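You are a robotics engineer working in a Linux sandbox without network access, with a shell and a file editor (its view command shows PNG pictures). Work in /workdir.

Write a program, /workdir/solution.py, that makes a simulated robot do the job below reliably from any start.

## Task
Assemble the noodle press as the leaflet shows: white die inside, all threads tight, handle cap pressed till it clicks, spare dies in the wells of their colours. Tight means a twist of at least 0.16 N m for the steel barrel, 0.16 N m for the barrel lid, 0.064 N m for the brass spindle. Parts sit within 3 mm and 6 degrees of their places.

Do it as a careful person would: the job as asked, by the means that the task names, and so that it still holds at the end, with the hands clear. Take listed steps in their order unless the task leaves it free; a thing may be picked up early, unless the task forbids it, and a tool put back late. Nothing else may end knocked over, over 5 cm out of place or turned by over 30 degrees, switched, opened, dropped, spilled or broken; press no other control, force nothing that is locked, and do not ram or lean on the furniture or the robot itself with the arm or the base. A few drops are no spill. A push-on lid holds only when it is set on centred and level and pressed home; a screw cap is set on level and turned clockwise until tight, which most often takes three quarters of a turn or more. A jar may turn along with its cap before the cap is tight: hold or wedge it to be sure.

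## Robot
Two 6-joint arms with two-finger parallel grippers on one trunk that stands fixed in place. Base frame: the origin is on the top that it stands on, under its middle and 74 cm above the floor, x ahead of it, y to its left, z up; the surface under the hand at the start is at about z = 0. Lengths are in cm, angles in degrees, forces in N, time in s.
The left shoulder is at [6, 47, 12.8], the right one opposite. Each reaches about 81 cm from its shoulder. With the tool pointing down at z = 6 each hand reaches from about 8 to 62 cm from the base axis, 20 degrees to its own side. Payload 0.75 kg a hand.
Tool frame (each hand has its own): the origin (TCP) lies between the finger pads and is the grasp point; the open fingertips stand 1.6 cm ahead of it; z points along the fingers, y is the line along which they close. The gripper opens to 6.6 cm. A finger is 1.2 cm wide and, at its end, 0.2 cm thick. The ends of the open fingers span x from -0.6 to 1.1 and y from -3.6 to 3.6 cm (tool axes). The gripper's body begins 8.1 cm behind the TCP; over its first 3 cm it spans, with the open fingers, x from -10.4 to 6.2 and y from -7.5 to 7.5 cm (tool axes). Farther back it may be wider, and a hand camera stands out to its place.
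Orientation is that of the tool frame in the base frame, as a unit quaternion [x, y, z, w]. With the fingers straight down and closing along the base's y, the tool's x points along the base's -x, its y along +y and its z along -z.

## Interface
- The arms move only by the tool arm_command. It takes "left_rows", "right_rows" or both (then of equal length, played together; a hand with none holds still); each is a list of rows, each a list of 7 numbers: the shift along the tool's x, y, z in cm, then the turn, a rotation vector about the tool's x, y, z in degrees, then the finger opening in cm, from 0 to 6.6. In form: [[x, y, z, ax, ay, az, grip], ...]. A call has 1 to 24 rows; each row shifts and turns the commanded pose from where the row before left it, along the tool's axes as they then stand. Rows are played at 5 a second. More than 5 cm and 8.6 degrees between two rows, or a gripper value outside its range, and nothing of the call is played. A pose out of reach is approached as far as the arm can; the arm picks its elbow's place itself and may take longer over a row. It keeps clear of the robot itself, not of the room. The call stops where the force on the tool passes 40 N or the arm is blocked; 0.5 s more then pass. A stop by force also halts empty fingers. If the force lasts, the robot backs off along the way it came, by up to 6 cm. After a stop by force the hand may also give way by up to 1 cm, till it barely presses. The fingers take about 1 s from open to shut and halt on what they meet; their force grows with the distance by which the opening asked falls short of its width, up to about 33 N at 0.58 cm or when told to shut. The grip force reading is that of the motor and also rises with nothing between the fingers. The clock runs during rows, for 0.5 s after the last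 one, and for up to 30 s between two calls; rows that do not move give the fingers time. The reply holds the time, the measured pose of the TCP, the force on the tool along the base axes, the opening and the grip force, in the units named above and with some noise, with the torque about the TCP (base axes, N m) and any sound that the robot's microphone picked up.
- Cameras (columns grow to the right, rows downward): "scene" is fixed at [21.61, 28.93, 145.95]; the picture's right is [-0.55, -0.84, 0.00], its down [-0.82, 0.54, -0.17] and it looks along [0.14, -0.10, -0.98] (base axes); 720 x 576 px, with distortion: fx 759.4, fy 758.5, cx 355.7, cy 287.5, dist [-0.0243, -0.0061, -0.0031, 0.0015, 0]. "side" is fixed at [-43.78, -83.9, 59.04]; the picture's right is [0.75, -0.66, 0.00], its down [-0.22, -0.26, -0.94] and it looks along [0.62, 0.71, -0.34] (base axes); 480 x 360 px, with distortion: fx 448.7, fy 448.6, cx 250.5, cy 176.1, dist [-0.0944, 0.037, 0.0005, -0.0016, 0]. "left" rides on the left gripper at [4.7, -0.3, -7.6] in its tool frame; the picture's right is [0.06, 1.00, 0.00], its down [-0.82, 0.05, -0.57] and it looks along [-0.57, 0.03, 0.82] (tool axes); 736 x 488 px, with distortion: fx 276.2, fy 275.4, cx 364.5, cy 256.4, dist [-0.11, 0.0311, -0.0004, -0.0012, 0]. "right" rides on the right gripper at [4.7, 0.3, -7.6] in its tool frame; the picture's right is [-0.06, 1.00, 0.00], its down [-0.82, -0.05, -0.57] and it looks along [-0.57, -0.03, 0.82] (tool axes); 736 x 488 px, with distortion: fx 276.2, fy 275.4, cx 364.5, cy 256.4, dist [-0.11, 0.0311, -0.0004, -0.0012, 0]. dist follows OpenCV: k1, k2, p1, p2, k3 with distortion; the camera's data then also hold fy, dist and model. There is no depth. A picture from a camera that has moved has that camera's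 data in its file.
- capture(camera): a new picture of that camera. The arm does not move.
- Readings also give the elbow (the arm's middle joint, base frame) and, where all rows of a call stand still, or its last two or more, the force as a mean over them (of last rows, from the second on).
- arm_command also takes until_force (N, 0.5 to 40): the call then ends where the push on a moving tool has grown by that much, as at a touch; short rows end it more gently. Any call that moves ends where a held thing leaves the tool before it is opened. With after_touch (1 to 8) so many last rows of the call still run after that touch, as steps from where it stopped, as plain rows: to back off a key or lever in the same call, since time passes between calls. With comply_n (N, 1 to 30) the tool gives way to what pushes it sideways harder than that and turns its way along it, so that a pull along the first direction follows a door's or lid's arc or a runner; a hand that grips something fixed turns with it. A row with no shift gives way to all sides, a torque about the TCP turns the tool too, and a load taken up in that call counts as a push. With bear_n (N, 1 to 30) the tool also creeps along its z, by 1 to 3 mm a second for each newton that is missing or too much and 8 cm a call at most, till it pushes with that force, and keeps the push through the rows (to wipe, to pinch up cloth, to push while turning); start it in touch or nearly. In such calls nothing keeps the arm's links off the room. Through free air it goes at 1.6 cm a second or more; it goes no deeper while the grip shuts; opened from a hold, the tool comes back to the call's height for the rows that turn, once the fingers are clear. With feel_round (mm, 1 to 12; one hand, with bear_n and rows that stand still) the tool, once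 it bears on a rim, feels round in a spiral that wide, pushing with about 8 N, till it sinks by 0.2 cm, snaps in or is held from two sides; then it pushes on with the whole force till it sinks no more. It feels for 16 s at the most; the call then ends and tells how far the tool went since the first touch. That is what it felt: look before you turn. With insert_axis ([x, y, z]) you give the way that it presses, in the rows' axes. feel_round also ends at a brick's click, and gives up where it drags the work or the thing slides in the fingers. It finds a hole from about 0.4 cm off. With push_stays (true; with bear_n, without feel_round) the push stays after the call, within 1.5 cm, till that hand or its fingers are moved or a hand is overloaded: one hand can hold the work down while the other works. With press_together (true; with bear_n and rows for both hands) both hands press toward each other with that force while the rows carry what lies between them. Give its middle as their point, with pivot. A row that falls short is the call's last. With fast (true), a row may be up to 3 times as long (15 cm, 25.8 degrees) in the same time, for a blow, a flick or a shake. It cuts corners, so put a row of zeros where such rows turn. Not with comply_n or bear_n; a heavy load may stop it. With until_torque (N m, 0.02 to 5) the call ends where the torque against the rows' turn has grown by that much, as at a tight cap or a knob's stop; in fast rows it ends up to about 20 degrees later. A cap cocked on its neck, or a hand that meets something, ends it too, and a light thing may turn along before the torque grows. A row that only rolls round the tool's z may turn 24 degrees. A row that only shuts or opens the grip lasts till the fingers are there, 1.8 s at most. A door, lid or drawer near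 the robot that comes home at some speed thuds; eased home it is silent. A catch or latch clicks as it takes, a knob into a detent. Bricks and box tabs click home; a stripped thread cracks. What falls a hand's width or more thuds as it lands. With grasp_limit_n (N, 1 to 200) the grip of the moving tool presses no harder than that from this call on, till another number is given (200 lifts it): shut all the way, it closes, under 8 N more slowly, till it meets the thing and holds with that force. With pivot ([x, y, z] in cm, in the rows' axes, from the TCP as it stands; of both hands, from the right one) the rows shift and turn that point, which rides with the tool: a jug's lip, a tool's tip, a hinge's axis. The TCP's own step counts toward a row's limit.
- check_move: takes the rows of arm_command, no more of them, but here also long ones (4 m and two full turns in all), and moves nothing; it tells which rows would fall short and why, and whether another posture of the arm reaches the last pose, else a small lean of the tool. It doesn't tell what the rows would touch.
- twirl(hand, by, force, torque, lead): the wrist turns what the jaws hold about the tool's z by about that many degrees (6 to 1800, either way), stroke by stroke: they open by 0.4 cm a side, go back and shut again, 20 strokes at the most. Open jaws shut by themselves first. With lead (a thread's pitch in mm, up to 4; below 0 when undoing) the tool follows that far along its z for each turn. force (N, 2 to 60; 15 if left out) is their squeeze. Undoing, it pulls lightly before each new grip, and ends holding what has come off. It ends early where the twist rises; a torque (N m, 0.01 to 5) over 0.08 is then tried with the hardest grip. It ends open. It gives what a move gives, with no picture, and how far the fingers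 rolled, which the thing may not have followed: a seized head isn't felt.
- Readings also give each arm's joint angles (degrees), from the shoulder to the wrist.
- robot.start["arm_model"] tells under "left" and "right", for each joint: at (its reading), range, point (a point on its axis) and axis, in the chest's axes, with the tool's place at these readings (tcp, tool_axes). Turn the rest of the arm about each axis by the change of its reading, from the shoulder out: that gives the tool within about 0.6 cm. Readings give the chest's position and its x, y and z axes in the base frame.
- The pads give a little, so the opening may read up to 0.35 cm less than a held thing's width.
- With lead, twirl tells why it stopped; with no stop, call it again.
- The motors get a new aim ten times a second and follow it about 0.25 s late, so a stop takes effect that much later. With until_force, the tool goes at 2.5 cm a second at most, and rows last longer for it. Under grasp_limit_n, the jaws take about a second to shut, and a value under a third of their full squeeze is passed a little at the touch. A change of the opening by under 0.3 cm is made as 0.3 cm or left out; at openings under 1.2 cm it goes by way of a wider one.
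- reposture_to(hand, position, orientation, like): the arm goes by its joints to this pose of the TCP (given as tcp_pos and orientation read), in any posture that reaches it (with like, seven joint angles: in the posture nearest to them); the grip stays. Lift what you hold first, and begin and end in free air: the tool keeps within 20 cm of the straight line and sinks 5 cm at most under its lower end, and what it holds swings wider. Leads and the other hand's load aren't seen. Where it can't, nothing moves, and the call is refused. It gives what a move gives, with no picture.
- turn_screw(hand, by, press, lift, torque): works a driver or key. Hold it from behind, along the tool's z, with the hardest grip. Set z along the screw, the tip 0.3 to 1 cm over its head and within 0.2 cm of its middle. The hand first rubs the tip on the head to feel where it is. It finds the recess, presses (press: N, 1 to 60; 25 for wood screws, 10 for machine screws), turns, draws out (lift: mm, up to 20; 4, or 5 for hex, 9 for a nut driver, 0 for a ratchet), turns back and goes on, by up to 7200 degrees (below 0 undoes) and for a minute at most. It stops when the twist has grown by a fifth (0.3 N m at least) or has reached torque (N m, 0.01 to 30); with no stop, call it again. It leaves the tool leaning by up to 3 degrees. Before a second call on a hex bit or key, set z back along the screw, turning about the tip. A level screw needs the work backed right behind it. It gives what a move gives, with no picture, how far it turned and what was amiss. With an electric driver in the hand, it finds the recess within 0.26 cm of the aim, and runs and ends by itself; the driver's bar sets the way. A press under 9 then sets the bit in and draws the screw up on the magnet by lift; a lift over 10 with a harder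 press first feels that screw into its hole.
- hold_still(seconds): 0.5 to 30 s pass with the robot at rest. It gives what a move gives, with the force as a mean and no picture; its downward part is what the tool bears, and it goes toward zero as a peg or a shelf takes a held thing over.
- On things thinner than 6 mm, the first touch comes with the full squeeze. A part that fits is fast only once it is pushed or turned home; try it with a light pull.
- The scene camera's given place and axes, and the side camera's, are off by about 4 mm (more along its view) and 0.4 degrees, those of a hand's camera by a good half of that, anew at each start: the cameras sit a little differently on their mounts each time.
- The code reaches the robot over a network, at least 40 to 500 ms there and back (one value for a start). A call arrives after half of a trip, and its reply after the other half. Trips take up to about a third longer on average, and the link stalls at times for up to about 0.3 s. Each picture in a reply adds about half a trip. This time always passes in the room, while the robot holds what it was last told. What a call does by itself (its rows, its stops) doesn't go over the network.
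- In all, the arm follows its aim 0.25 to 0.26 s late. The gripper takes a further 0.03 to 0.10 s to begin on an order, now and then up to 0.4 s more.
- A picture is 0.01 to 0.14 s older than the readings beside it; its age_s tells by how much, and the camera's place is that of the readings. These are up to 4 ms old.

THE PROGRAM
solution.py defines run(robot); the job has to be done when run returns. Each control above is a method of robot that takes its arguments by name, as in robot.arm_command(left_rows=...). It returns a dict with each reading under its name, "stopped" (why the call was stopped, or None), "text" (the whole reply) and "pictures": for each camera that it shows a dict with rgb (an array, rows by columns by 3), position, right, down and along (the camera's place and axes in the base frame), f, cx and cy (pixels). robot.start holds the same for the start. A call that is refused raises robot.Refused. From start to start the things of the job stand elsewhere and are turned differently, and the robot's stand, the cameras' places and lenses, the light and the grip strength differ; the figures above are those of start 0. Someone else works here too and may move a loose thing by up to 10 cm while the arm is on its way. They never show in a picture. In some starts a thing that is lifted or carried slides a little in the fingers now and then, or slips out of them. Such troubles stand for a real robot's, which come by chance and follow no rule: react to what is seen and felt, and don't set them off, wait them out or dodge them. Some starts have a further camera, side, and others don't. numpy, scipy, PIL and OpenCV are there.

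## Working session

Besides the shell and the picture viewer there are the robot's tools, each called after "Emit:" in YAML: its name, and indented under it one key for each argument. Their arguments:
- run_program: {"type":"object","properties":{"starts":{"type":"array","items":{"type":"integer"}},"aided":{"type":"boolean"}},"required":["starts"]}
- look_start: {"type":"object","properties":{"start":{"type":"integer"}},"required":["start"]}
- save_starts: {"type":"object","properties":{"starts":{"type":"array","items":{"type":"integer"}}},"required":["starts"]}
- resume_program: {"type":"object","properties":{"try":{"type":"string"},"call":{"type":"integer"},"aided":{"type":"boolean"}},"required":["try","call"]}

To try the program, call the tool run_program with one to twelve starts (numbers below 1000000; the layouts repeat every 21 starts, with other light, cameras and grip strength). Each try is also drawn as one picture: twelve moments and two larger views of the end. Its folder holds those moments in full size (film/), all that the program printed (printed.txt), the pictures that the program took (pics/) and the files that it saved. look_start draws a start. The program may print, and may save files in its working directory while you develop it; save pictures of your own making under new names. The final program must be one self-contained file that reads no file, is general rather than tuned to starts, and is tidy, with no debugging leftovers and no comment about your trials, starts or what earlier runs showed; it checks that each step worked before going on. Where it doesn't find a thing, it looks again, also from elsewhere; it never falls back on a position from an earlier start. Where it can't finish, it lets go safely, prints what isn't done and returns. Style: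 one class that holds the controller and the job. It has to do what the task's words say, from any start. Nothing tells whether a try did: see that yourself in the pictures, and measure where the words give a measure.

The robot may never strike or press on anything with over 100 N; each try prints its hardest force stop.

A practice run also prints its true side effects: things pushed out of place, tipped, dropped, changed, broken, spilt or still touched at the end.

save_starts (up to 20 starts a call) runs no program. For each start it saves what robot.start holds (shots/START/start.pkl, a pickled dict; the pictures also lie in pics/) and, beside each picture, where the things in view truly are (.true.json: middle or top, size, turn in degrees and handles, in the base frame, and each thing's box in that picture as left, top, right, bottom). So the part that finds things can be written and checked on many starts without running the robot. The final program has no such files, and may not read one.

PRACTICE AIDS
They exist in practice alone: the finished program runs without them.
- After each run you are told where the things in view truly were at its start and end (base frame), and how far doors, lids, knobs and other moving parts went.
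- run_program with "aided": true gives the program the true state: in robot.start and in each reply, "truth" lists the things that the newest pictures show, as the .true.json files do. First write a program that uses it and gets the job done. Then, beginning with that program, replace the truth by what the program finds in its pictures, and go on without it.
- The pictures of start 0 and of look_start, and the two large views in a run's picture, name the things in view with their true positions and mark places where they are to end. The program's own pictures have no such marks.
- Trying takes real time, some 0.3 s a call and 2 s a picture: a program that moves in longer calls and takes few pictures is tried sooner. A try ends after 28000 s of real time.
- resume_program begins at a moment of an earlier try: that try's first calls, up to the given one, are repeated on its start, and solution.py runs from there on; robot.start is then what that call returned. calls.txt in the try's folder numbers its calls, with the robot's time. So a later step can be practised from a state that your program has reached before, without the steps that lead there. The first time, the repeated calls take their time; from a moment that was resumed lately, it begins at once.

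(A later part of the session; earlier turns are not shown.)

Emit:
run_program:
  starts: [21028,21009,12145,8104,2050]

```text
start 21028: the program ran to its end; ended at 2207 s after 1259 calls; force stops 0; side effects: none; picture: runs/047_start21028/film.png
truly, at the start (base frame, cm): noodle bowl middle [43.0, 25.6, 3.3], turned -177.0 degrees; steel pillar middle [45.5, 43.4, 3.5], turned 84.0 degrees; steel pillar middle [29.7, 22.4, 4.7], turned -57.0 degrees; press bridge middle [40.5, 35.8, 2.1], turned 0.0 degrees; white noodle die middle [25.6, 35.2, 2.0], turned -74.0 degrees; red noodle die middle [36.7, -29.4, 2.0], turned -111.0 degrees; green noodle die middle [52.7, -17.8, 1.5], turned -109.0 degrees; yellow noodle die middle [28.3, -32.5, 2.0], turned -104.0 degrees; orange piston middle [16.2, 34.6, 2.6], turned -114.0 degrees; cross handle middle [46.9, -28.4, 1.8], turned -6.0 degrees; steel barrel middle [17.7, 18.0, 4.1], turned 98.0 degrees; barrel lid middle [32.5, -21.8, 2.4], turned 93.0 degrees; brass spindle middle [34.8, -14.3, 2.5], turned 88.0 degrees; handle cap middle [25.8, -25.2, 2.0], turned -87.0 degrees; press foot middle [39.1, 3.8, 2.6], turned -90.0 degrees; pastry board middle [34.5, 3.8, 1.7], turned -90.0 degrees
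truly, at the end (base frame, cm): noodle bowl middle [42.1, 4.0, 4.7], turned -48.0 degrees; steel pillar middle [42.0, 11.5, 6.2], turned 73.0 degrees; steel pillar middle [48.8, -17.6, 2.1], turned 115.0 degrees; press bridge middle [40.5, 35.8, 2.1], turned 0.0 degrees; white noodle die middle [25.6, 35.2, 2.0], turned -74.0 degrees; red noodle die middle [36.7, -29.4, 2.0], turned -111.0 degrees; green noodle die middle [54.3, -18.6, 0.8], turned -134.0 degrees; yellow noodle die middle [28.3, -32.4, 2.0], turned -104.0 degrees; orange piston middle [15.7, 34.6, 2.5], turned -120.0 degrees; cross handle middle [46.9, -28.4, 1.8], turned -6.0 degrees; steel barrel middle [17.7, 18.0, 4.1], turned 98.0 degrees; barrel lid middle [32.5, -21.8, 2.4], turned 93.0 degrees; brass spindle middle [34.3, -12.6, 2.5], turned 90.0 degrees; handle cap middle [25.8, -25.2, 2.0], turned -87.0 degrees; yellow t-shirt middle [31.6, -46.1, 1.2], its own corners (two of the hem, then the upper outer ends) [[19.1, -39.1, 0.2], [20.4, -38.7, 1.2], [29.2, -47.2, 1.6], [29.7, -48.8, 0.5]], the middle of its top edge [21.9, -53.3, 0.9], 25% lying open; noodle press leaflet middle [61.9, 33.8, 13.3], turned -90.0 degrees
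real 4386 robot 2207 calls 1259

start 21009: the program ran to its end; ended at 1438 s after 921 calls; force stops 0; side effects: none; picture: runs/047_start21009/film.png
truly, at the start (base frame, cm): noodle bowl middle [40.6, 27.3, 3.3], turned 174.0 degrees; steel pillar middle [31.5, 24.8, 4.7], turned -90.0 degrees; steel pillar middle [48.5, 40.6, 4.7], turned -15.0 degrees; press bridge middle [36.7, 44.1, 2.1], turned 52.0 degrees; white noodle die middle [16.8, 36.2, 1.7], turned 122.0 degrees; red noodle die middle [23.0, 10.3, 2.0], turned -58.0 degrees; green noodle die middle [30.6, -15.8, 2.0], turned 24.0 degrees; yellow noodle die middle [49.8, -7.0, 2.0], turned -173.0 degrees; orange piston middle [25.9, 31.3, 3.1], turned -89.0 degrees; cross handle middle [26.3, -23.0, 1.8], turned -167.0 degrees; steel barrel middle [19.5, 23.0, 4.1], turned 172.0 degrees; barrel lid middle [22.5, 2.7, 2.4], turned 83.0 degrees; brass spindle middle [34.5, -5.2, 2.5], turned -7.0 degrees; handle cap middle [36.6, -24.0, 2.0], turned -180.0 degrees; press foot middle [39.1, 8.8, 2.6], turned -90.0 degrees; pastry board middle [34.5, 8.8, 1.7], turned -90.0 degrees
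truly, at the end (base frame, cm): noodle bowl middle [42.1, 8.7, 4.7], turned -108.0 degrees; steel pillar middle [42.0, 16.4, 6.2], turned -109.0 degrees; steel pillar middle [44.0, -13.4, 2.1], turned -87.0 degrees; press bridge middle [36.7, 44.1, 2.1], turned 52.0 degrees; white noodle die middle [16.6, 36.2, 1.6], turned 121.0 degrees; red noodle die middle [23.0, 10.3, 2.0], turned -58.0 degrees; green noodle die middle [30.6, -15.8, 2.0], turned 24.0 degrees; yellow noodle die middle [49.8, -7.0, 2.0], turned -173.0 degrees; orange piston middle [25.9, 31.3, 3.1], turned -89.0 degrees; cross handle middle [26.3, -23.0, 1.8], turned -167.0 degrees; steel barrel middle [19.5, 23.0, 4.1], turned 172.0 degrees; barrel lid middle [22.5, 2.7, 2.4], turned 83.0 degrees; brass spindle middle [34.6, -4.9, 2.5], turned 73.0 degrees; handle cap middle [36.6, -24.0, 2.0], turned -180.0 degrees; yellow t-shirt middle [31.6, -41.1, 1.2], its own corners (two of the hem, then the upper outer ends) [[19.1, -34.1, 0.2], [20.4, -33.7, 1.2], [29.2, -42.2, 1.6], [29.7, -43.8, 0.5]], the middle of its top edge [21.9, -48.3, 0.9], 25% lying open; noodle press leaflet middle [61.9, 38.8, 13.3], turned -90.0 degrees
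real 2326 robot 1438 calls 921

start 12145: the program ran to its end; ended at 2035 s after 1072 calls; force stops 0; side effects: none; picture: runs/047_start12145/film.png
truly, at the start (base frame, cm): noodle bowl middle [43.0, 25.6, 3.3], turned -177.0 degrees; steel pillar middle [45.5, 43.4, 3.5], turned 84.0 degrees; steel pillar middle [29.7, 22.4, 4.7], turned -57.0 degrees; press bridge middle [40.5, 35.8, 2.1], turned 0.0 degrees; white noodle die middle [25.6, 35.2, 2.0], turned -74.0 degrees; red noodle die middle [36.7, -29.4, 2.0], turned -111.0 degrees; green noodle die middle [52.7, -17.8, 1.5], turned -109.0 degrees; yellow noodle die middle [28.3, -32.5, 2.0], turned -104.0 degrees; orange piston middle [16.2, 34.6, 2.6], turned -114.0 degrees; cross handle middle [46.9, -28.4, 1.8], turned -6.0 degrees; steel barrel middle [17.7, 18.0, 4.1], turned 98.0 degrees; barrel lid middle [32.5, -21.8, 2.4], turned 93.0 degrees; brass spindle middle [34.8, -14.3, 2.5], turned 88.0 degrees; handle cap middle [25.8, -25.2, 2.0], turned -87.0 degrees; press foot middle [39.1, 3.8, 2.6], turned -90.0 degrees; pastry board middle [34.5, 3.8, 1.7], turned -90.0 degrees
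truly, at the end (base frame, cm): noodle bowl middle [42.2, 3.6, 4.7], turned 86.0 degrees; steel pillar middle [42.2, 11.2, 6.2], turned 25.0 degrees; steel pillar middle [36.2, -0.2, 3.5], turned -125.0 degrees; press bridge middle [40.5, 35.7, 2.1], turned 0.0 degrees; white noodle die middle [25.6, 35.1, 2.0], turned -74.0 degrees; red noodle die middle [36.7, -29.5, 2.0], turned -111.0 degrees; green noodle die middle [53.2, -17.8, 1.4], turned -108.0 degrees; yellow noodle die middle [28.3, -32.5, 2.0], turned -104.0 degrees; orange piston middle [15.8, 34.5, 2.5], turned -120.0 degrees; cross handle middle [46.9, -28.4, 1.8], turned -6.0 degrees; steel barrel middle [17.7, 17.9, 4.1], turned 98.0 degrees; barrel lid middle [32.5, -21.9, 2.4], turned 93.0 degrees; brass spindle middle [34.4, -12.7, 2.5], turned 90.0 degrees; handle cap middle [25.8, -25.3, 2.0], turned -87.0 degrees; yellow t-shirt middle [31.6, -46.1, 1.2], its own corners (two of the hem, then the upper outer ends) [[19.1, -39.1, 0.2], [20.4, -38.7, 1.2], [29.2, -47.2, 1.6], [29.7, -48.8, 0.5]], the middle of its top edge [21.9, -53.3, 0.9], 25% lying open; noodle press leaflet middle [61.9, 33.8, 13.3], turned -90.0 degrees
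real 3963 robot 2035 calls 1072

start 8104: the program ran to its end; ended at 1989 s after 1119 calls; force stops 0; side effects: none; picture: runs/047_start8104/film.png
truly, at the start (base frame, cm): noodle bowl middle [44.3, 28.6, 3.3], turned 81.0 degrees; steel pillar middle [30.6, 27.1, 4.7], turned 43.0 degrees; steel pillar middle [33.5, 50.1, 0.9], turned -175.0 degrees; press bridge middle [40.5, 40.8, 2.1], turned 0.0 degrees; white noodle die middle [22.5, 45.3, 2.0], turned 173.0 degrees; red noodle die middle [52.3, -23.8, 1.7], turned 46.0 degrees; green noodle die middle [48.8, -8.9, 2.0], turned 172.0 degrees; yellow noodle die middle [38.1, -6.4, 2.0], turned -92.0 degrees; orange piston middle [20.3, 32.2, 3.1], turned 54.0 degrees; cross handle middle [33.0, -26.4, 1.8], turned -75.0 degrees; steel barrel middle [13.5, 23.6, 2.9], turned 10.0 degrees; barrel lid middle [43.7, -27.1, 2.4], turned -13.0 degrees; brass spindle middle [50.4, 3.3, 2.5], turned 100.0 degrees; handle cap middle [26.0, 1.8, 2.0], turned -118.0 degrees; press foot middle [39.1, 8.8, 2.6], turned -90.0 degrees; pastry board middle [34.5, 8.8, 1.7], turned -90.0 degrees
truly, at the end (base frame, cm): noodle bowl middle [42.2, 8.7, 4.7], turned 10.0 degrees; steel pillar middle [42.1, 1.1, 6.2], turned 124.0 degrees; steel pillar middle [42.2, 16.3, 6.2], turned -63.0 degrees; press bridge middle [40.5, 40.8, 2.1], turned 0.0 degrees; white noodle die middle [22.5, 45.3, 2.0], turned 173.0 degrees; red noodle die middle [52.7, -23.9, 1.6], turned 44.0 degrees; green noodle die middle [48.8, -8.9, 2.0], turned 172.0 degrees; yellow noodle die middle [38.1, -6.4, 2.0], turned -92.0 degrees; orange piston middle [20.3, 32.2, 3.1], turned 54.0 degrees; cross handle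 middle [33.0, -26.4, 1.8], turned -75.0 degrees; steel barrel middle [13.5, 23.6, 2.9], turned 10.0 degrees; barrel lid middle [43.7, -27.1, 2.4], turned -13.0 degrees; brass spindle middle [49.8, 3.4, 2.5], turned 150.0 degrees; handle cap middle [26.0, 1.8, 2.0], turned -118.0 degrees; yellow t-shirt middle [31.6, -41.1, 1.2], its own corners (two of the hem, then the upper outer ends) [[19.1, -34.1, 0.2], [20.4, -33.7, 1.2], [29.2, -42.2, 1.6], [29.7, -43.8, 0.5]], the middle of its top edge [21.9, -48.3, 0.9], 25% lying open; noodle press leaflet middle [62.0, 39.4, 13.3], turned -90.0 degrees
real 3343 robot 1989 calls 1119

start 2050: the program ran to its end; ended at 2173 s after 1186 calls; force stops 0; side effects: none; picture: runs/047_start2050/film.png
truly, at the start (base frame, cm): noodle bowl middle [43.5, 28.3, 3.3], turned -90.0 degrees; steel pillar middle [31.5, 24.8, 4.7], turned -90.0 degrees; steel pillar middle [43.7, 48.5, 3.5], turned -135.0 degrees; press bridge middle [36.6, 40.3, 2.1], turned -9.0 degrees; white noodle die middle [21.0, 45.7, 2.0], turned -157.0 degrees; red noodle die middle [45.6, -22.6, 2.0], turned 158.0 degrees; green noodle die middle [22.4, 8.4, 2.0], turned -106.0 degrees; yellow noodle die middle [28.9, -23.5, 2.0], turned -15.0 degrees; orange piston middle [15.1, 30.1, 2.4], turned 72.0 degrees; cross handle middle [32.8, -15.5, 1.8], turned -33.0 degrees; steel barrel middle [16.0, 21.5, 3.7], turned 144.0 degrees; barrel lid middle [48.9, -7.6, 2.4], turned -16.0 degrees; brass spindle middle [34.0, -5.2, 2.5], turned -38.0 degrees; handle cap middle [25.9, 2.9, 2.0], turned -159.0 degrees; pastry board middle [34.5, 8.8, 1.7], turned -90.0 degrees; press foot middle [39.1, 8.8, 2.6], turned -90.0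 degrees
truly, at the end (base frame, cm): noodle bowl middle [41.9, 8.8, 4.7], turned -167.0 degrees; steel pillar middle [41.9, 16.4, 6.2], turned -45.0 degrees; steel pillar middle [41.9, 1.1, 6.2], turned -3.0 degrees; press bridge middle [36.6, 40.3, 2.1], turned -9.0 degrees; white noodle die middle [21.0, 45.7, 2.0], turned -157.0 degrees; red noodle die middle [45.6, -22.6, 2.0], turned 158.0 degrees; green noodle die middle [22.4, 8.4, 2.0], turned -106.0 degrees; yellow noodle die middle [28.9, -23.5, 2.0], turned -15.0 degrees; orange piston middle [15.0, 30.2, 1.9], turned 73.0 degrees; cross handle middle [32.8, -15.5, 1.8], turned -33.0 degrees; steel barrel middle [15.9, 21.5, 3.7], turned 145.0 degrees; barrel lid middle [48.9, -7.6, 2.4], turned -16.0 degrees; brass spindle middle [33.9, -5.2, 2.5], turned -38.0 degrees; handle cap middle [25.9, 2.9, 2.0], turned -159.0 degrees; yellow t-shirt middle [31.6, -41.2, 1.2], its own corners (two of the hem, then the upper outer ends) [[19.1, -34.1, 0.2], [20.4, -33.8, 1.2], [29.2, -42.2, 1.6], [29.7, -43.8, 0.5]], the middle of its top edge [21.8, -48.3, 0.9], 25% lying open; noodle press leaflet middle [61.9, 38.8, 13.3], turned -90.0 degrees
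real 3514 robot 2173 calls 1186
```

```bash
cd /workdir; ls; ls runs 2>/dev/null | tail; wc -l src/*.py; cat dev/x19.py
```

```text
dev
out
pics
runs
shots
solution.py
src
start0
046_start2050
046_start21009
046_start21013
046_start21028
046_start8104
047_start12145
047_start2050
047_start21009
047_start21028
047_start8104
  281 src/a_geometry.py
   92 src/b_parts.py
  150 src/c_vision.py
  176 src/d_search.py
  105 src/e_arm.py
   72 src/f_grips.py
  482 src/g_control.py
  531 src/h_job.py
    4 src/i_run.py
 1893 total
class Exp(Dev):
    deepest = -0.2
    def seen(self, arm, part):
        v = [self.look(arm)]; before = self.foot.T
        self.sight_carrier(part, v); f = self.refit(part, self.seat(part), v, (0.3, 0.3, 0.3, 5, 5, 3))
        return f.score, norm((self.seat(part) - before @ part.place)[:2, 3])
    def series(self, part, modes):
        self.at_hand = part; self.testing = False
        plan = self.direct(part)
        if plan.cost > 1.6:
            relay = self.relay(part)
            if relay.cost < plan.cost: self.shift_over(relay, part); plan = self.direct(part)
        self.take(plan, part); arm, grip = plan.arm, plan.grip; self.testing = True
        turn = inv(self.seat(part)) @ plan.goal
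        for mode in modes:
            self.deepest = {'A': -0.7, 'B': -0.2, 'C': -0.7, 'D': 0.2}[mode]
            self.set_in(arm, self.seat(part) @ turn)
            e = step_of(inv(self.seat(part) @ turn) @ part.T); force = arm.force[2]; self.heard = ''
            if mode == 'C':
                self.send(arm, [arm.aim] * 3, grasp_limit_n=2)
            arm.held = None; arm.grip = grip.opening
            self.send(arm, [arm.aim] * 2, **({'grasp_limit_n': 200} if mode == 'C' else {}))
            s1, m1 = 1.0, 0.0
            self.move(arm, eased(arm, self.tool(arm) @ shift(z=-4.5)))
            s2, m2 = self.seen(arm, part)
            self.log('TRIAL', mode, e, force, 'open', s1, m1, 'back', s2, m2, self.heard or '-')
            if s2 < 0.35:
                self.log('GONE', mode); part.T = None; return
            part.T = self.seat(part) @ turn
            arm.source = part.T; arm.hold, arm.held = self.close_on(arm, part, grip), part
            self.move(arm, eased(arm, shift(z=3) @ self.tool(arm)))
        self.deepest = -0.5; self.set_in(arm, self.seat(part) @ turn); self.let_go(arm, grip.opening); part.T, part.done = self.seat(part), True
def run(robot):
    d = Exp(robot); d.tag = ''; d.testing = False
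    try:
        d.get_bearings(); d.mount(d.parts[0])
        for k in (1, 2):
            try: d.series(d.parts[k], 'B' * 24)
            except Failure as t:
                d.log('SERIES ENDED', t); d.testing = False; d.parts[k].set_on = False; d.free_hands(); d.parts[k].T = None
        d.withdraw()
    except Exception: d.log(_tb.format_exc()); print('CRASH')
    finally:
        d.dump(); print('real %.0f robot %.0f calls %d' % (_time.time() - d.t0, d.now, d.ncall))
```

```bash
cd /workdir; for r in runs/047_*; do echo == $r; ls $r | head -20 | tr '\n' ' '; echo; grep -h -a -c TRIAL $r/*.txt; grep -h -a -n -E "GONE|SERIES|CRASH" -B2 $r/log*.txt $r/printed.txt | grep -v "head pan" | cut -c1-220; done
```

```text
== runs/047_start12145
calls.txt ck_81.pkl film film.png log.txt obs pics printed.txt solution.py 
0
38
0
806-[559 1121s] grip pillar -0.10 [-0.13 -0.07 -0.12 -0.04 -0.16 -0.07]
808:[560 1123s] SERIES ENDED the left arm was stopped in row 7 (left hand): the held thing left the tool; the commanded pose is now the measured one
== runs/047_start2050
calls.txt ck_87.pkl film film.png log.txt obs pics printed.txt solution.py 
0
48
0
== runs/047_start21009
calls.txt ck_85.pkl film film.png log.txt obs pics printed.txt solution.py 
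0
38
0
266-[427 735s] carrier foot 0.78 361 [-0.    0.    0.02  0.03  0.26  0.03]
267-[427 735s] TRIAL B [-0.04 -0.02  0.   -0.01  1.13  0.16] -1.40 open 1.00 0.00 back 0.17 0.01 -
268:[427 735s] GONE B
== runs/047_start21028
calls.txt ck_82.pkl film film.png log.txt obs pics printed.txt solution.py 
0
41
0
501-[738 1334s] carrier foot 0.71 368 [-0.02 -0.04  0.09  0.57 -0.08  0.41]
502-[738 1334s] TRIAL B [-0.03 -0.05  0.07 -0.46  1.72  0.12] -2.40 open 1.00 0.00 back 0.16 0.04 -
503:[738 1334s] GONE B
== runs/047_start8104
calls.txt ck_119.pkl film film.png log.txt obs pics printed.txt solution.py 
0
40
0
362-[587 1116s] grip pillar -0.11 [ 0.07 -0.06 -0.31  0.13 -0.    0.16]
363-[588 1118s] arm_command stopped in row 8 (left hand): the held thing left the tool; the commanded pose is now the measured one | stopped in row 8 (left hand): the held thing left the tool; the commanded pose is now t
364:[588 1118s] SERIES ENDED the left arm was stopped in row 8 (left hand): the held thing left the tool; the commanded pose is now the measured one
```

```bash
cd /workdir; cat src/b_parts.py src/f_grips.py
```

```text
# ---------------------------------------------------------------- the press and its parts

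PLATE = 1.38            # height of the foot's plate
SPAN = 7.6              # from the press's axis to each pillar
WELLS = {'red': (-8.8, 6.6), 'green': (-8.8, 0), 'yellow': (-8.8, -6.6)}
ROD = [(0, 1.2), (0.44, 1.2), (0.44, 2.6), (0.57, 2.6), (0.57, 5.62), (0.39, 5.8), (0, 5.8)]
SHAFT = [(0, 0), (0.39, 0), (0.58, 0.27), (0.58, 2.65), (1.28, 2.65), (1.28, 3.8)]
TIP = [(0.39, 4.95), (0.39, 5.7), (0.29, 5.85), (0, 5.85)]

# Each thread's lead, its turns, and the torque to be read at the end: what is asked and a margin for the wrist's friction.
THREADS = {'barrel': (0.3, 2, 0.28), 'lid': (0.3, 2, 0.28), 'spindle': (0.15, 6, 0.18)}

# The leaflet's steps: a part and its colour, what carries it and its place on that,
# how much higher than that place it is set on, and how far it has to be lowered for that.
STEPS = [('bowl', 'white', 'foot', shift(z=PLATE), 0, 0.4),
         ('pillar', 'steel', 'foot', shift(0, -SPAN, 1.47), 0, 1.2),
         ('pillar', 'steel', 'foot', shift(0, SPAN, 1.47), 0, 1.2),
         ('bridge', 'steel', 'foot', shift(z=7.17) @ rz(90), 0, 1.2),
         ('die', 'white', 'bridge', shift(z=1.05), 0, 0.7),
         ('barrel', 'steel', 'bridge', shift(z=1.07), 0.6, 1),
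         ('piston', 'orange', 'bridge', shift(z=2.66), 0.9, 3.3),
         ('lid', 'steel', 'bridge', shift(z=6.06), 0.6, 0.3),
         ('spindle', 'brass', 'bridge', shift(z=6.63), 0.9, 0.85),
         ('handle', 'steel', 'bridge', shift(z=10.43), 0, 2.05),
         ('cap', 'black', 'bridge', shift(z=11.63), 0.2, 0.65),
         *(('die', tint, 'foot', shift(*xy, 1.44), 0, 0.4) for tint, xy in WELLS.items())]

# How far below its place a part is aimed, and how high and tilted it may be let go, at the first and at the last attempt.
# A pillar that drops or is wedged jumps out of its socket; the bridge's neck stops the fingertips that hold the white die.
SEATING = {'pillar': (-0.2, (0.09, 0.25), (1.4, 4)), 'white die': (-0.7, (0.35, 0.5), (6, 8)), 'piston': (0, (0.3, 0.3), (8, 8))}
USUAL_SEATING = -0.7, (0.3, 0.3), (8, 8)

# Each shape stands on its origin, the way up that it has in the press; the foot's origin is on the press's axis.
SHAPES = {
    'board': [prism(rectangle(-17, 17, -37, 37), 0, 1.2, floor=False)],
    'foot': [prism(rectangle(-11.8, 6, -9.98, 9.98, 1.8), 0, 1.24, floor=False),
             lathe([(3.01, PLATE), (3.25, PLATE), (3.25, 1.77), (3.01, 1.77)]),
             *[lathe([(0.62, PLATE), (1.26, PLATE), (1.26, 2.66), (0.62, 2.66)], shift(0, y), mute=[0])
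               for y in (-SPAN, SPAN)],
             *[lathe([(0, PLATE), (2.51, PLATE), (2.51, 1.85), (2.26, 1.85), (2.26, 1.44), (0, 1.44)], shift(*xy))
               for xy in WELLS.values()]],
    'holder': [lathe([(0.6, 0), (1.25, 0), (1.25, 2.2), (0.6, 2.2)], mute=[0])],
    'bowl': [lathe([(0, 0), (2.72, 0), (2.77, 0.25), (3.99, 1.17), (4.99, 2.47), (5.51, 3.97), (5.32, 4.1),
                    (4.69, 2.57), (3.69, 1.37), (2.44, 0.55), (0, 0.55)])],
    'pillar': [lathe([(0, 0), (0.38, 0), (0.51, 0.25), (0.51, 1.19), (0.9, 1.19), (0.9, 5.71), (0.51, 5.71),
                      (0.51, 6.65), (0.38, 6.9), (0, 6.9)])],
    'bridge': [lathe([(1.68, 0), (3.1, 0), (3.1, 1.07), (2.46, 1.07), (2.46, 1.76), (2.26, 1.76), (2.26, 1.05),
                      (1.68, 1.05)]),
               *[lathe([(0.57, 0), (1.5, 0), (1.5, 1.07), (0.57, 1.07)], shift(x)) for x in (-SPAN, SPAN)],
               *[prism(rectangle(x, x + 4, -1.17, 1.17), 0, 1.071, mute=[1, 3]) for x in (-6.7, 2.7)]],
    'die': [lathe([(0, 0), (2, 0), (2.1, 0.1), (2.1, 1.35), (2.05, 1.56), (0, 1.56)])],
    'barrel': [lathe([(2.55, 0), (2.9, 0), (2.9, 1.12), (2.5, 1.32), (2.5, 5.8), (2.26, 5.8), (2.26, 0.9),
                      (2.55, 0.9)])],
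    'piston': [lathe([(0, 0), (2, 0), (2.1, 0.1), (2.1, 0.78), (0.69, 0.78), (0.69, 3.66), (0.6, 3.8), (0, 3.8)])],
    'lid': [lathe([(2.55, 0), (2.9, 0), (2.9, 1.3), (2.7, 1.5), (1.2, 1.5), (1.2, 2.3), (0.77, 2.3), (0.77, 0.85),
                   (2.55, 0.85)], mute=[7])],
    'spindle': [lathe([*SHAFT, (0.7, 3.8), (0.7, 4.95), *TIP], mute=[2, 3])],
    'hexagon': [lathe([*SHAFT, (0, 3.8)], mute=[2, 3]), prism(hexagon(0.755), 3.8, 4.95), lathe([(0, 4.95), *TIP])],
    'handle': [lathe([(0.74, 0), (1.25, 0), (1.25, 1.2), (0.74, 1.2)], mute=[0]),
               *[lathe(ROD, shift(z=0.6) @ ry(a), mute=[1]) for a in (-90, 90)]],
    'cap': [lathe([(0, 0), (1, 0), (1, 1.2), (0.7, 1.5), (0, 1.5)])],
}

# The range of each colour's hue, and the most saturation that each grey shows.
HUES = {'red': (-60, -31), 'wood': (-33, -9), 'orange': (-32, -14), 'brass': (-25, -2), 'yellow': (-14, 8), 'green': (60, 135)}
GREYS = {'steel': 0.6, 'white': 0.35, 'black': 0.4}
PLAINEST_FIRST = ('bowl', 'bridge', 'barrel', 'lid', 'die', 'piston', 'handle', 'cap', 'holder', 'spindle', 'pillar')
ROUND = ('bowl', 'pillar', 'die', 'barrel', 'piston', 'lid', 'spindle', 'cap', 'holder')


def thing(kind, T=None, tint=None, **more):
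    name = tint + ' die' if kind == 'die' and tint else kind
    return Record(kind=kind, tint=tint, name=name, shape=SHAPES[kind], T=T, **more)


def fixture(name, *solids, T=np.eye(4)):
    return Record(kind=name, name=name, shape=list(solids), T=T)


def surroundings(board):
    """What the arms keep out of, round a board at that pose."""
    return [fixture('walls', prism(rectangle(-80, 60, 52.5, 90), 0, 90), prism(rectangle(37, 60, -80, 80), 0, 90), T=board),
            fixture('leaflet', prism([(16.7, 0), (37.4, 0), (37.4, 28.5)], -52, -8, rx(90)), T=board),
            fixture('cloth', prism(rectangle(-16, 9, -60, -42), 0, 2.5), T=board)]


TABLE = fixture('table', prism(rectangle(-60, 100, -90, 90), -20, 0))
POST = fixture('post', lathe([(0, 0), (6, 0), (6, 4), (3.5, 10), (3.5, 90), (0, 90)]))
WORK_AREA = np.array([(1, -44), (66, 58)])
ANYTHING = fixture('whatever may lie about', prism(rectangle(0, 70, -46, 60), 0, 8.5))


# ---------------------------------------------------------------- grips

def grips(site, width, reach, leans, cost=0.0, aside=0.25, spare=1.4, firm=True):
    """Ways to close the fingers along the y of a site on a part, with their tips reach beyond it."""
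    return [Record(T=site @ ry(lean) @ DOWN @ shift(-aside, 0, reach - TIPS), width=width, cost=cost + (lean / 60) ** 2,
                   opening=min(width + spare, OPEN), firm=firm) for lean in leans]


def leans(most, step=15):
    return np.arange(-most, most + 1, step)


GRIPS = {
    'bowl': [g for a in (0, 180) for g in grips(shift(0, 5.0, 3.3) @ rx(-18) @ rz(a), 0.4, 0.7, leans(30))],
    'pillar': [*grips(shift(z=4.9), 1.8, 1.1, leans(30)), *grips(shift(z=4.7), 1.8, 0.4, leans(90), 0.2)],
    'bridge': [g for a in range(-90, 90, 30) for g in grips(shift(z=1.5) @ rz(90 + a), 4.9, 0.35, [0], abs(a) / 100)
               + grips(shift(z=1.62) @ rz(90 + a), 4.9, 0.3, [-15, 15], 0.3 + abs(a) / 100)],
    'die': [*grips(shift(z=1.1), 4.2, 0.45, [0]), *grips(shift(z=1.05), 4.2, 0.3, leans(45), 0.1),
            *grips(shift(z=1.3), 4.2, 0.45, [0], 0.6), *grips(shift(z=1.35), 4.2, 0.28, leans(30), 0.9)],
    'barrel': grips(shift(z=4.3), 5, 1.3, leans(45)),
    'piston': [*grips(shift(z=3.3), 1.4, 0.5, leans(30, 10), spare=0.9), *grips(shift(z=2.8), 1.4, 0.6, leans(45), 0.3),
               *grips(shift(z=2.9), 1.4, 0.2, [-66, 58], 1, firm=False)],
    'lid': [*grips(shift(z=0.7), 5.8, 0.5, [0]), *grips(shift(z=0.85), 5.8, 0.25, leans(45), 0.1),
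            *grips(shift(z=2), 2.39, 0.36, [0], 0.6), *grips(shift(z=2.1), 2.39, 0.3, [-15, 15], 0.7)],
    'spindle': [*grips(shift(z=3.25), 2.56, 0.5, leans(90, 10)),
                *(g for z, width, reach in ((3.25, 2.56, 0.2), (1.35, 1.16, 0.25), (5.1, 1.4, 0.3)) for a in (0, 180)
                  for g in grips(shift(z=z) @ ry(90) @ rz(a), width, reach, leans(30), 3, spare=1, firm=False))],
    'handle': [*grips(shift(z=0.65), 2.5, 0.5, [0]), *grips(shift(z=0.8), 2.5, 0.3, leans(30), 0.1),
               *(g for x, roll in product((-3.3, 3.3), (0, 15, 30, 50, 70, -15, -30, -50, -70))
                 for g in grips(shift(x, 0, 0.6) @ rx(roll), 1.14, 0.22, [-20, 0, 20], 0.5, spare=0.9, firm=False))],
    'cap': [*grips(shift(z=0.75), 2, 0.55, [0]), *grips(shift(z=0.85), 2, 0.3, leans(45), 0.1)],
}

TWISTS = {kind: grips(shift(z=z), width, reach, leans(32, 8), aside=0.1)
          for kind, z, width, reach in (('barrel', 4.3, 5, 1.3), ('lid', 0.65, 5.8, 0.45), ('spindle', 3.2, 2.56, 0.55))}


def symmetries(kind):
    """The turns that leave a part as it was."""
    turns = rz(np.arange(0, 360, 15 if kind in ROUND else 180))
    if kind in ('pillar', 'handle'):
        return np.vstack([turns, turns @ about((0, 0, middle(kind)), rx(180))])
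    return turns


def eased(arm, T):
    """The tool pose T, leaning about its fingertips as little as brings it well within reach."""
    tips = apply(T, [0, 0, TIPS])
    outward = rz(heading(tips - arm.shoulder))
    for lean in range(0, 40, 2):
        leaned = about(tips, outward @ ry(-lean) @ inv(outward)) @ T
        if bend(arm, leaned) > LOWEST[2] + 9:
            return leaned
    return T


def tippings(part):
    """How a part may be tipped as it is set down: a handle that was found on its hub's rim drops flat from there."""
    if part.kind == 'handle' and tilt(part.T) > 20:
        return [about((0, -1.25 * side, 0), rx(35 * side)) for side in (-1, 1)]
    return [np.eye(4)]


def lies(kind):
    """The ways in which a part may lie on a level."""
    if kind == 'spindle':
        return rz(np.arange(0, 360, 30)) @ ry(90)
    if kind == 'pillar':
        return np.array([rz(0), *(rz(np.arange(0, 180, 30)) @ ry(90))])
    return rz(np.arange(0, 180, 180 if kind in ROUND else 30))
```

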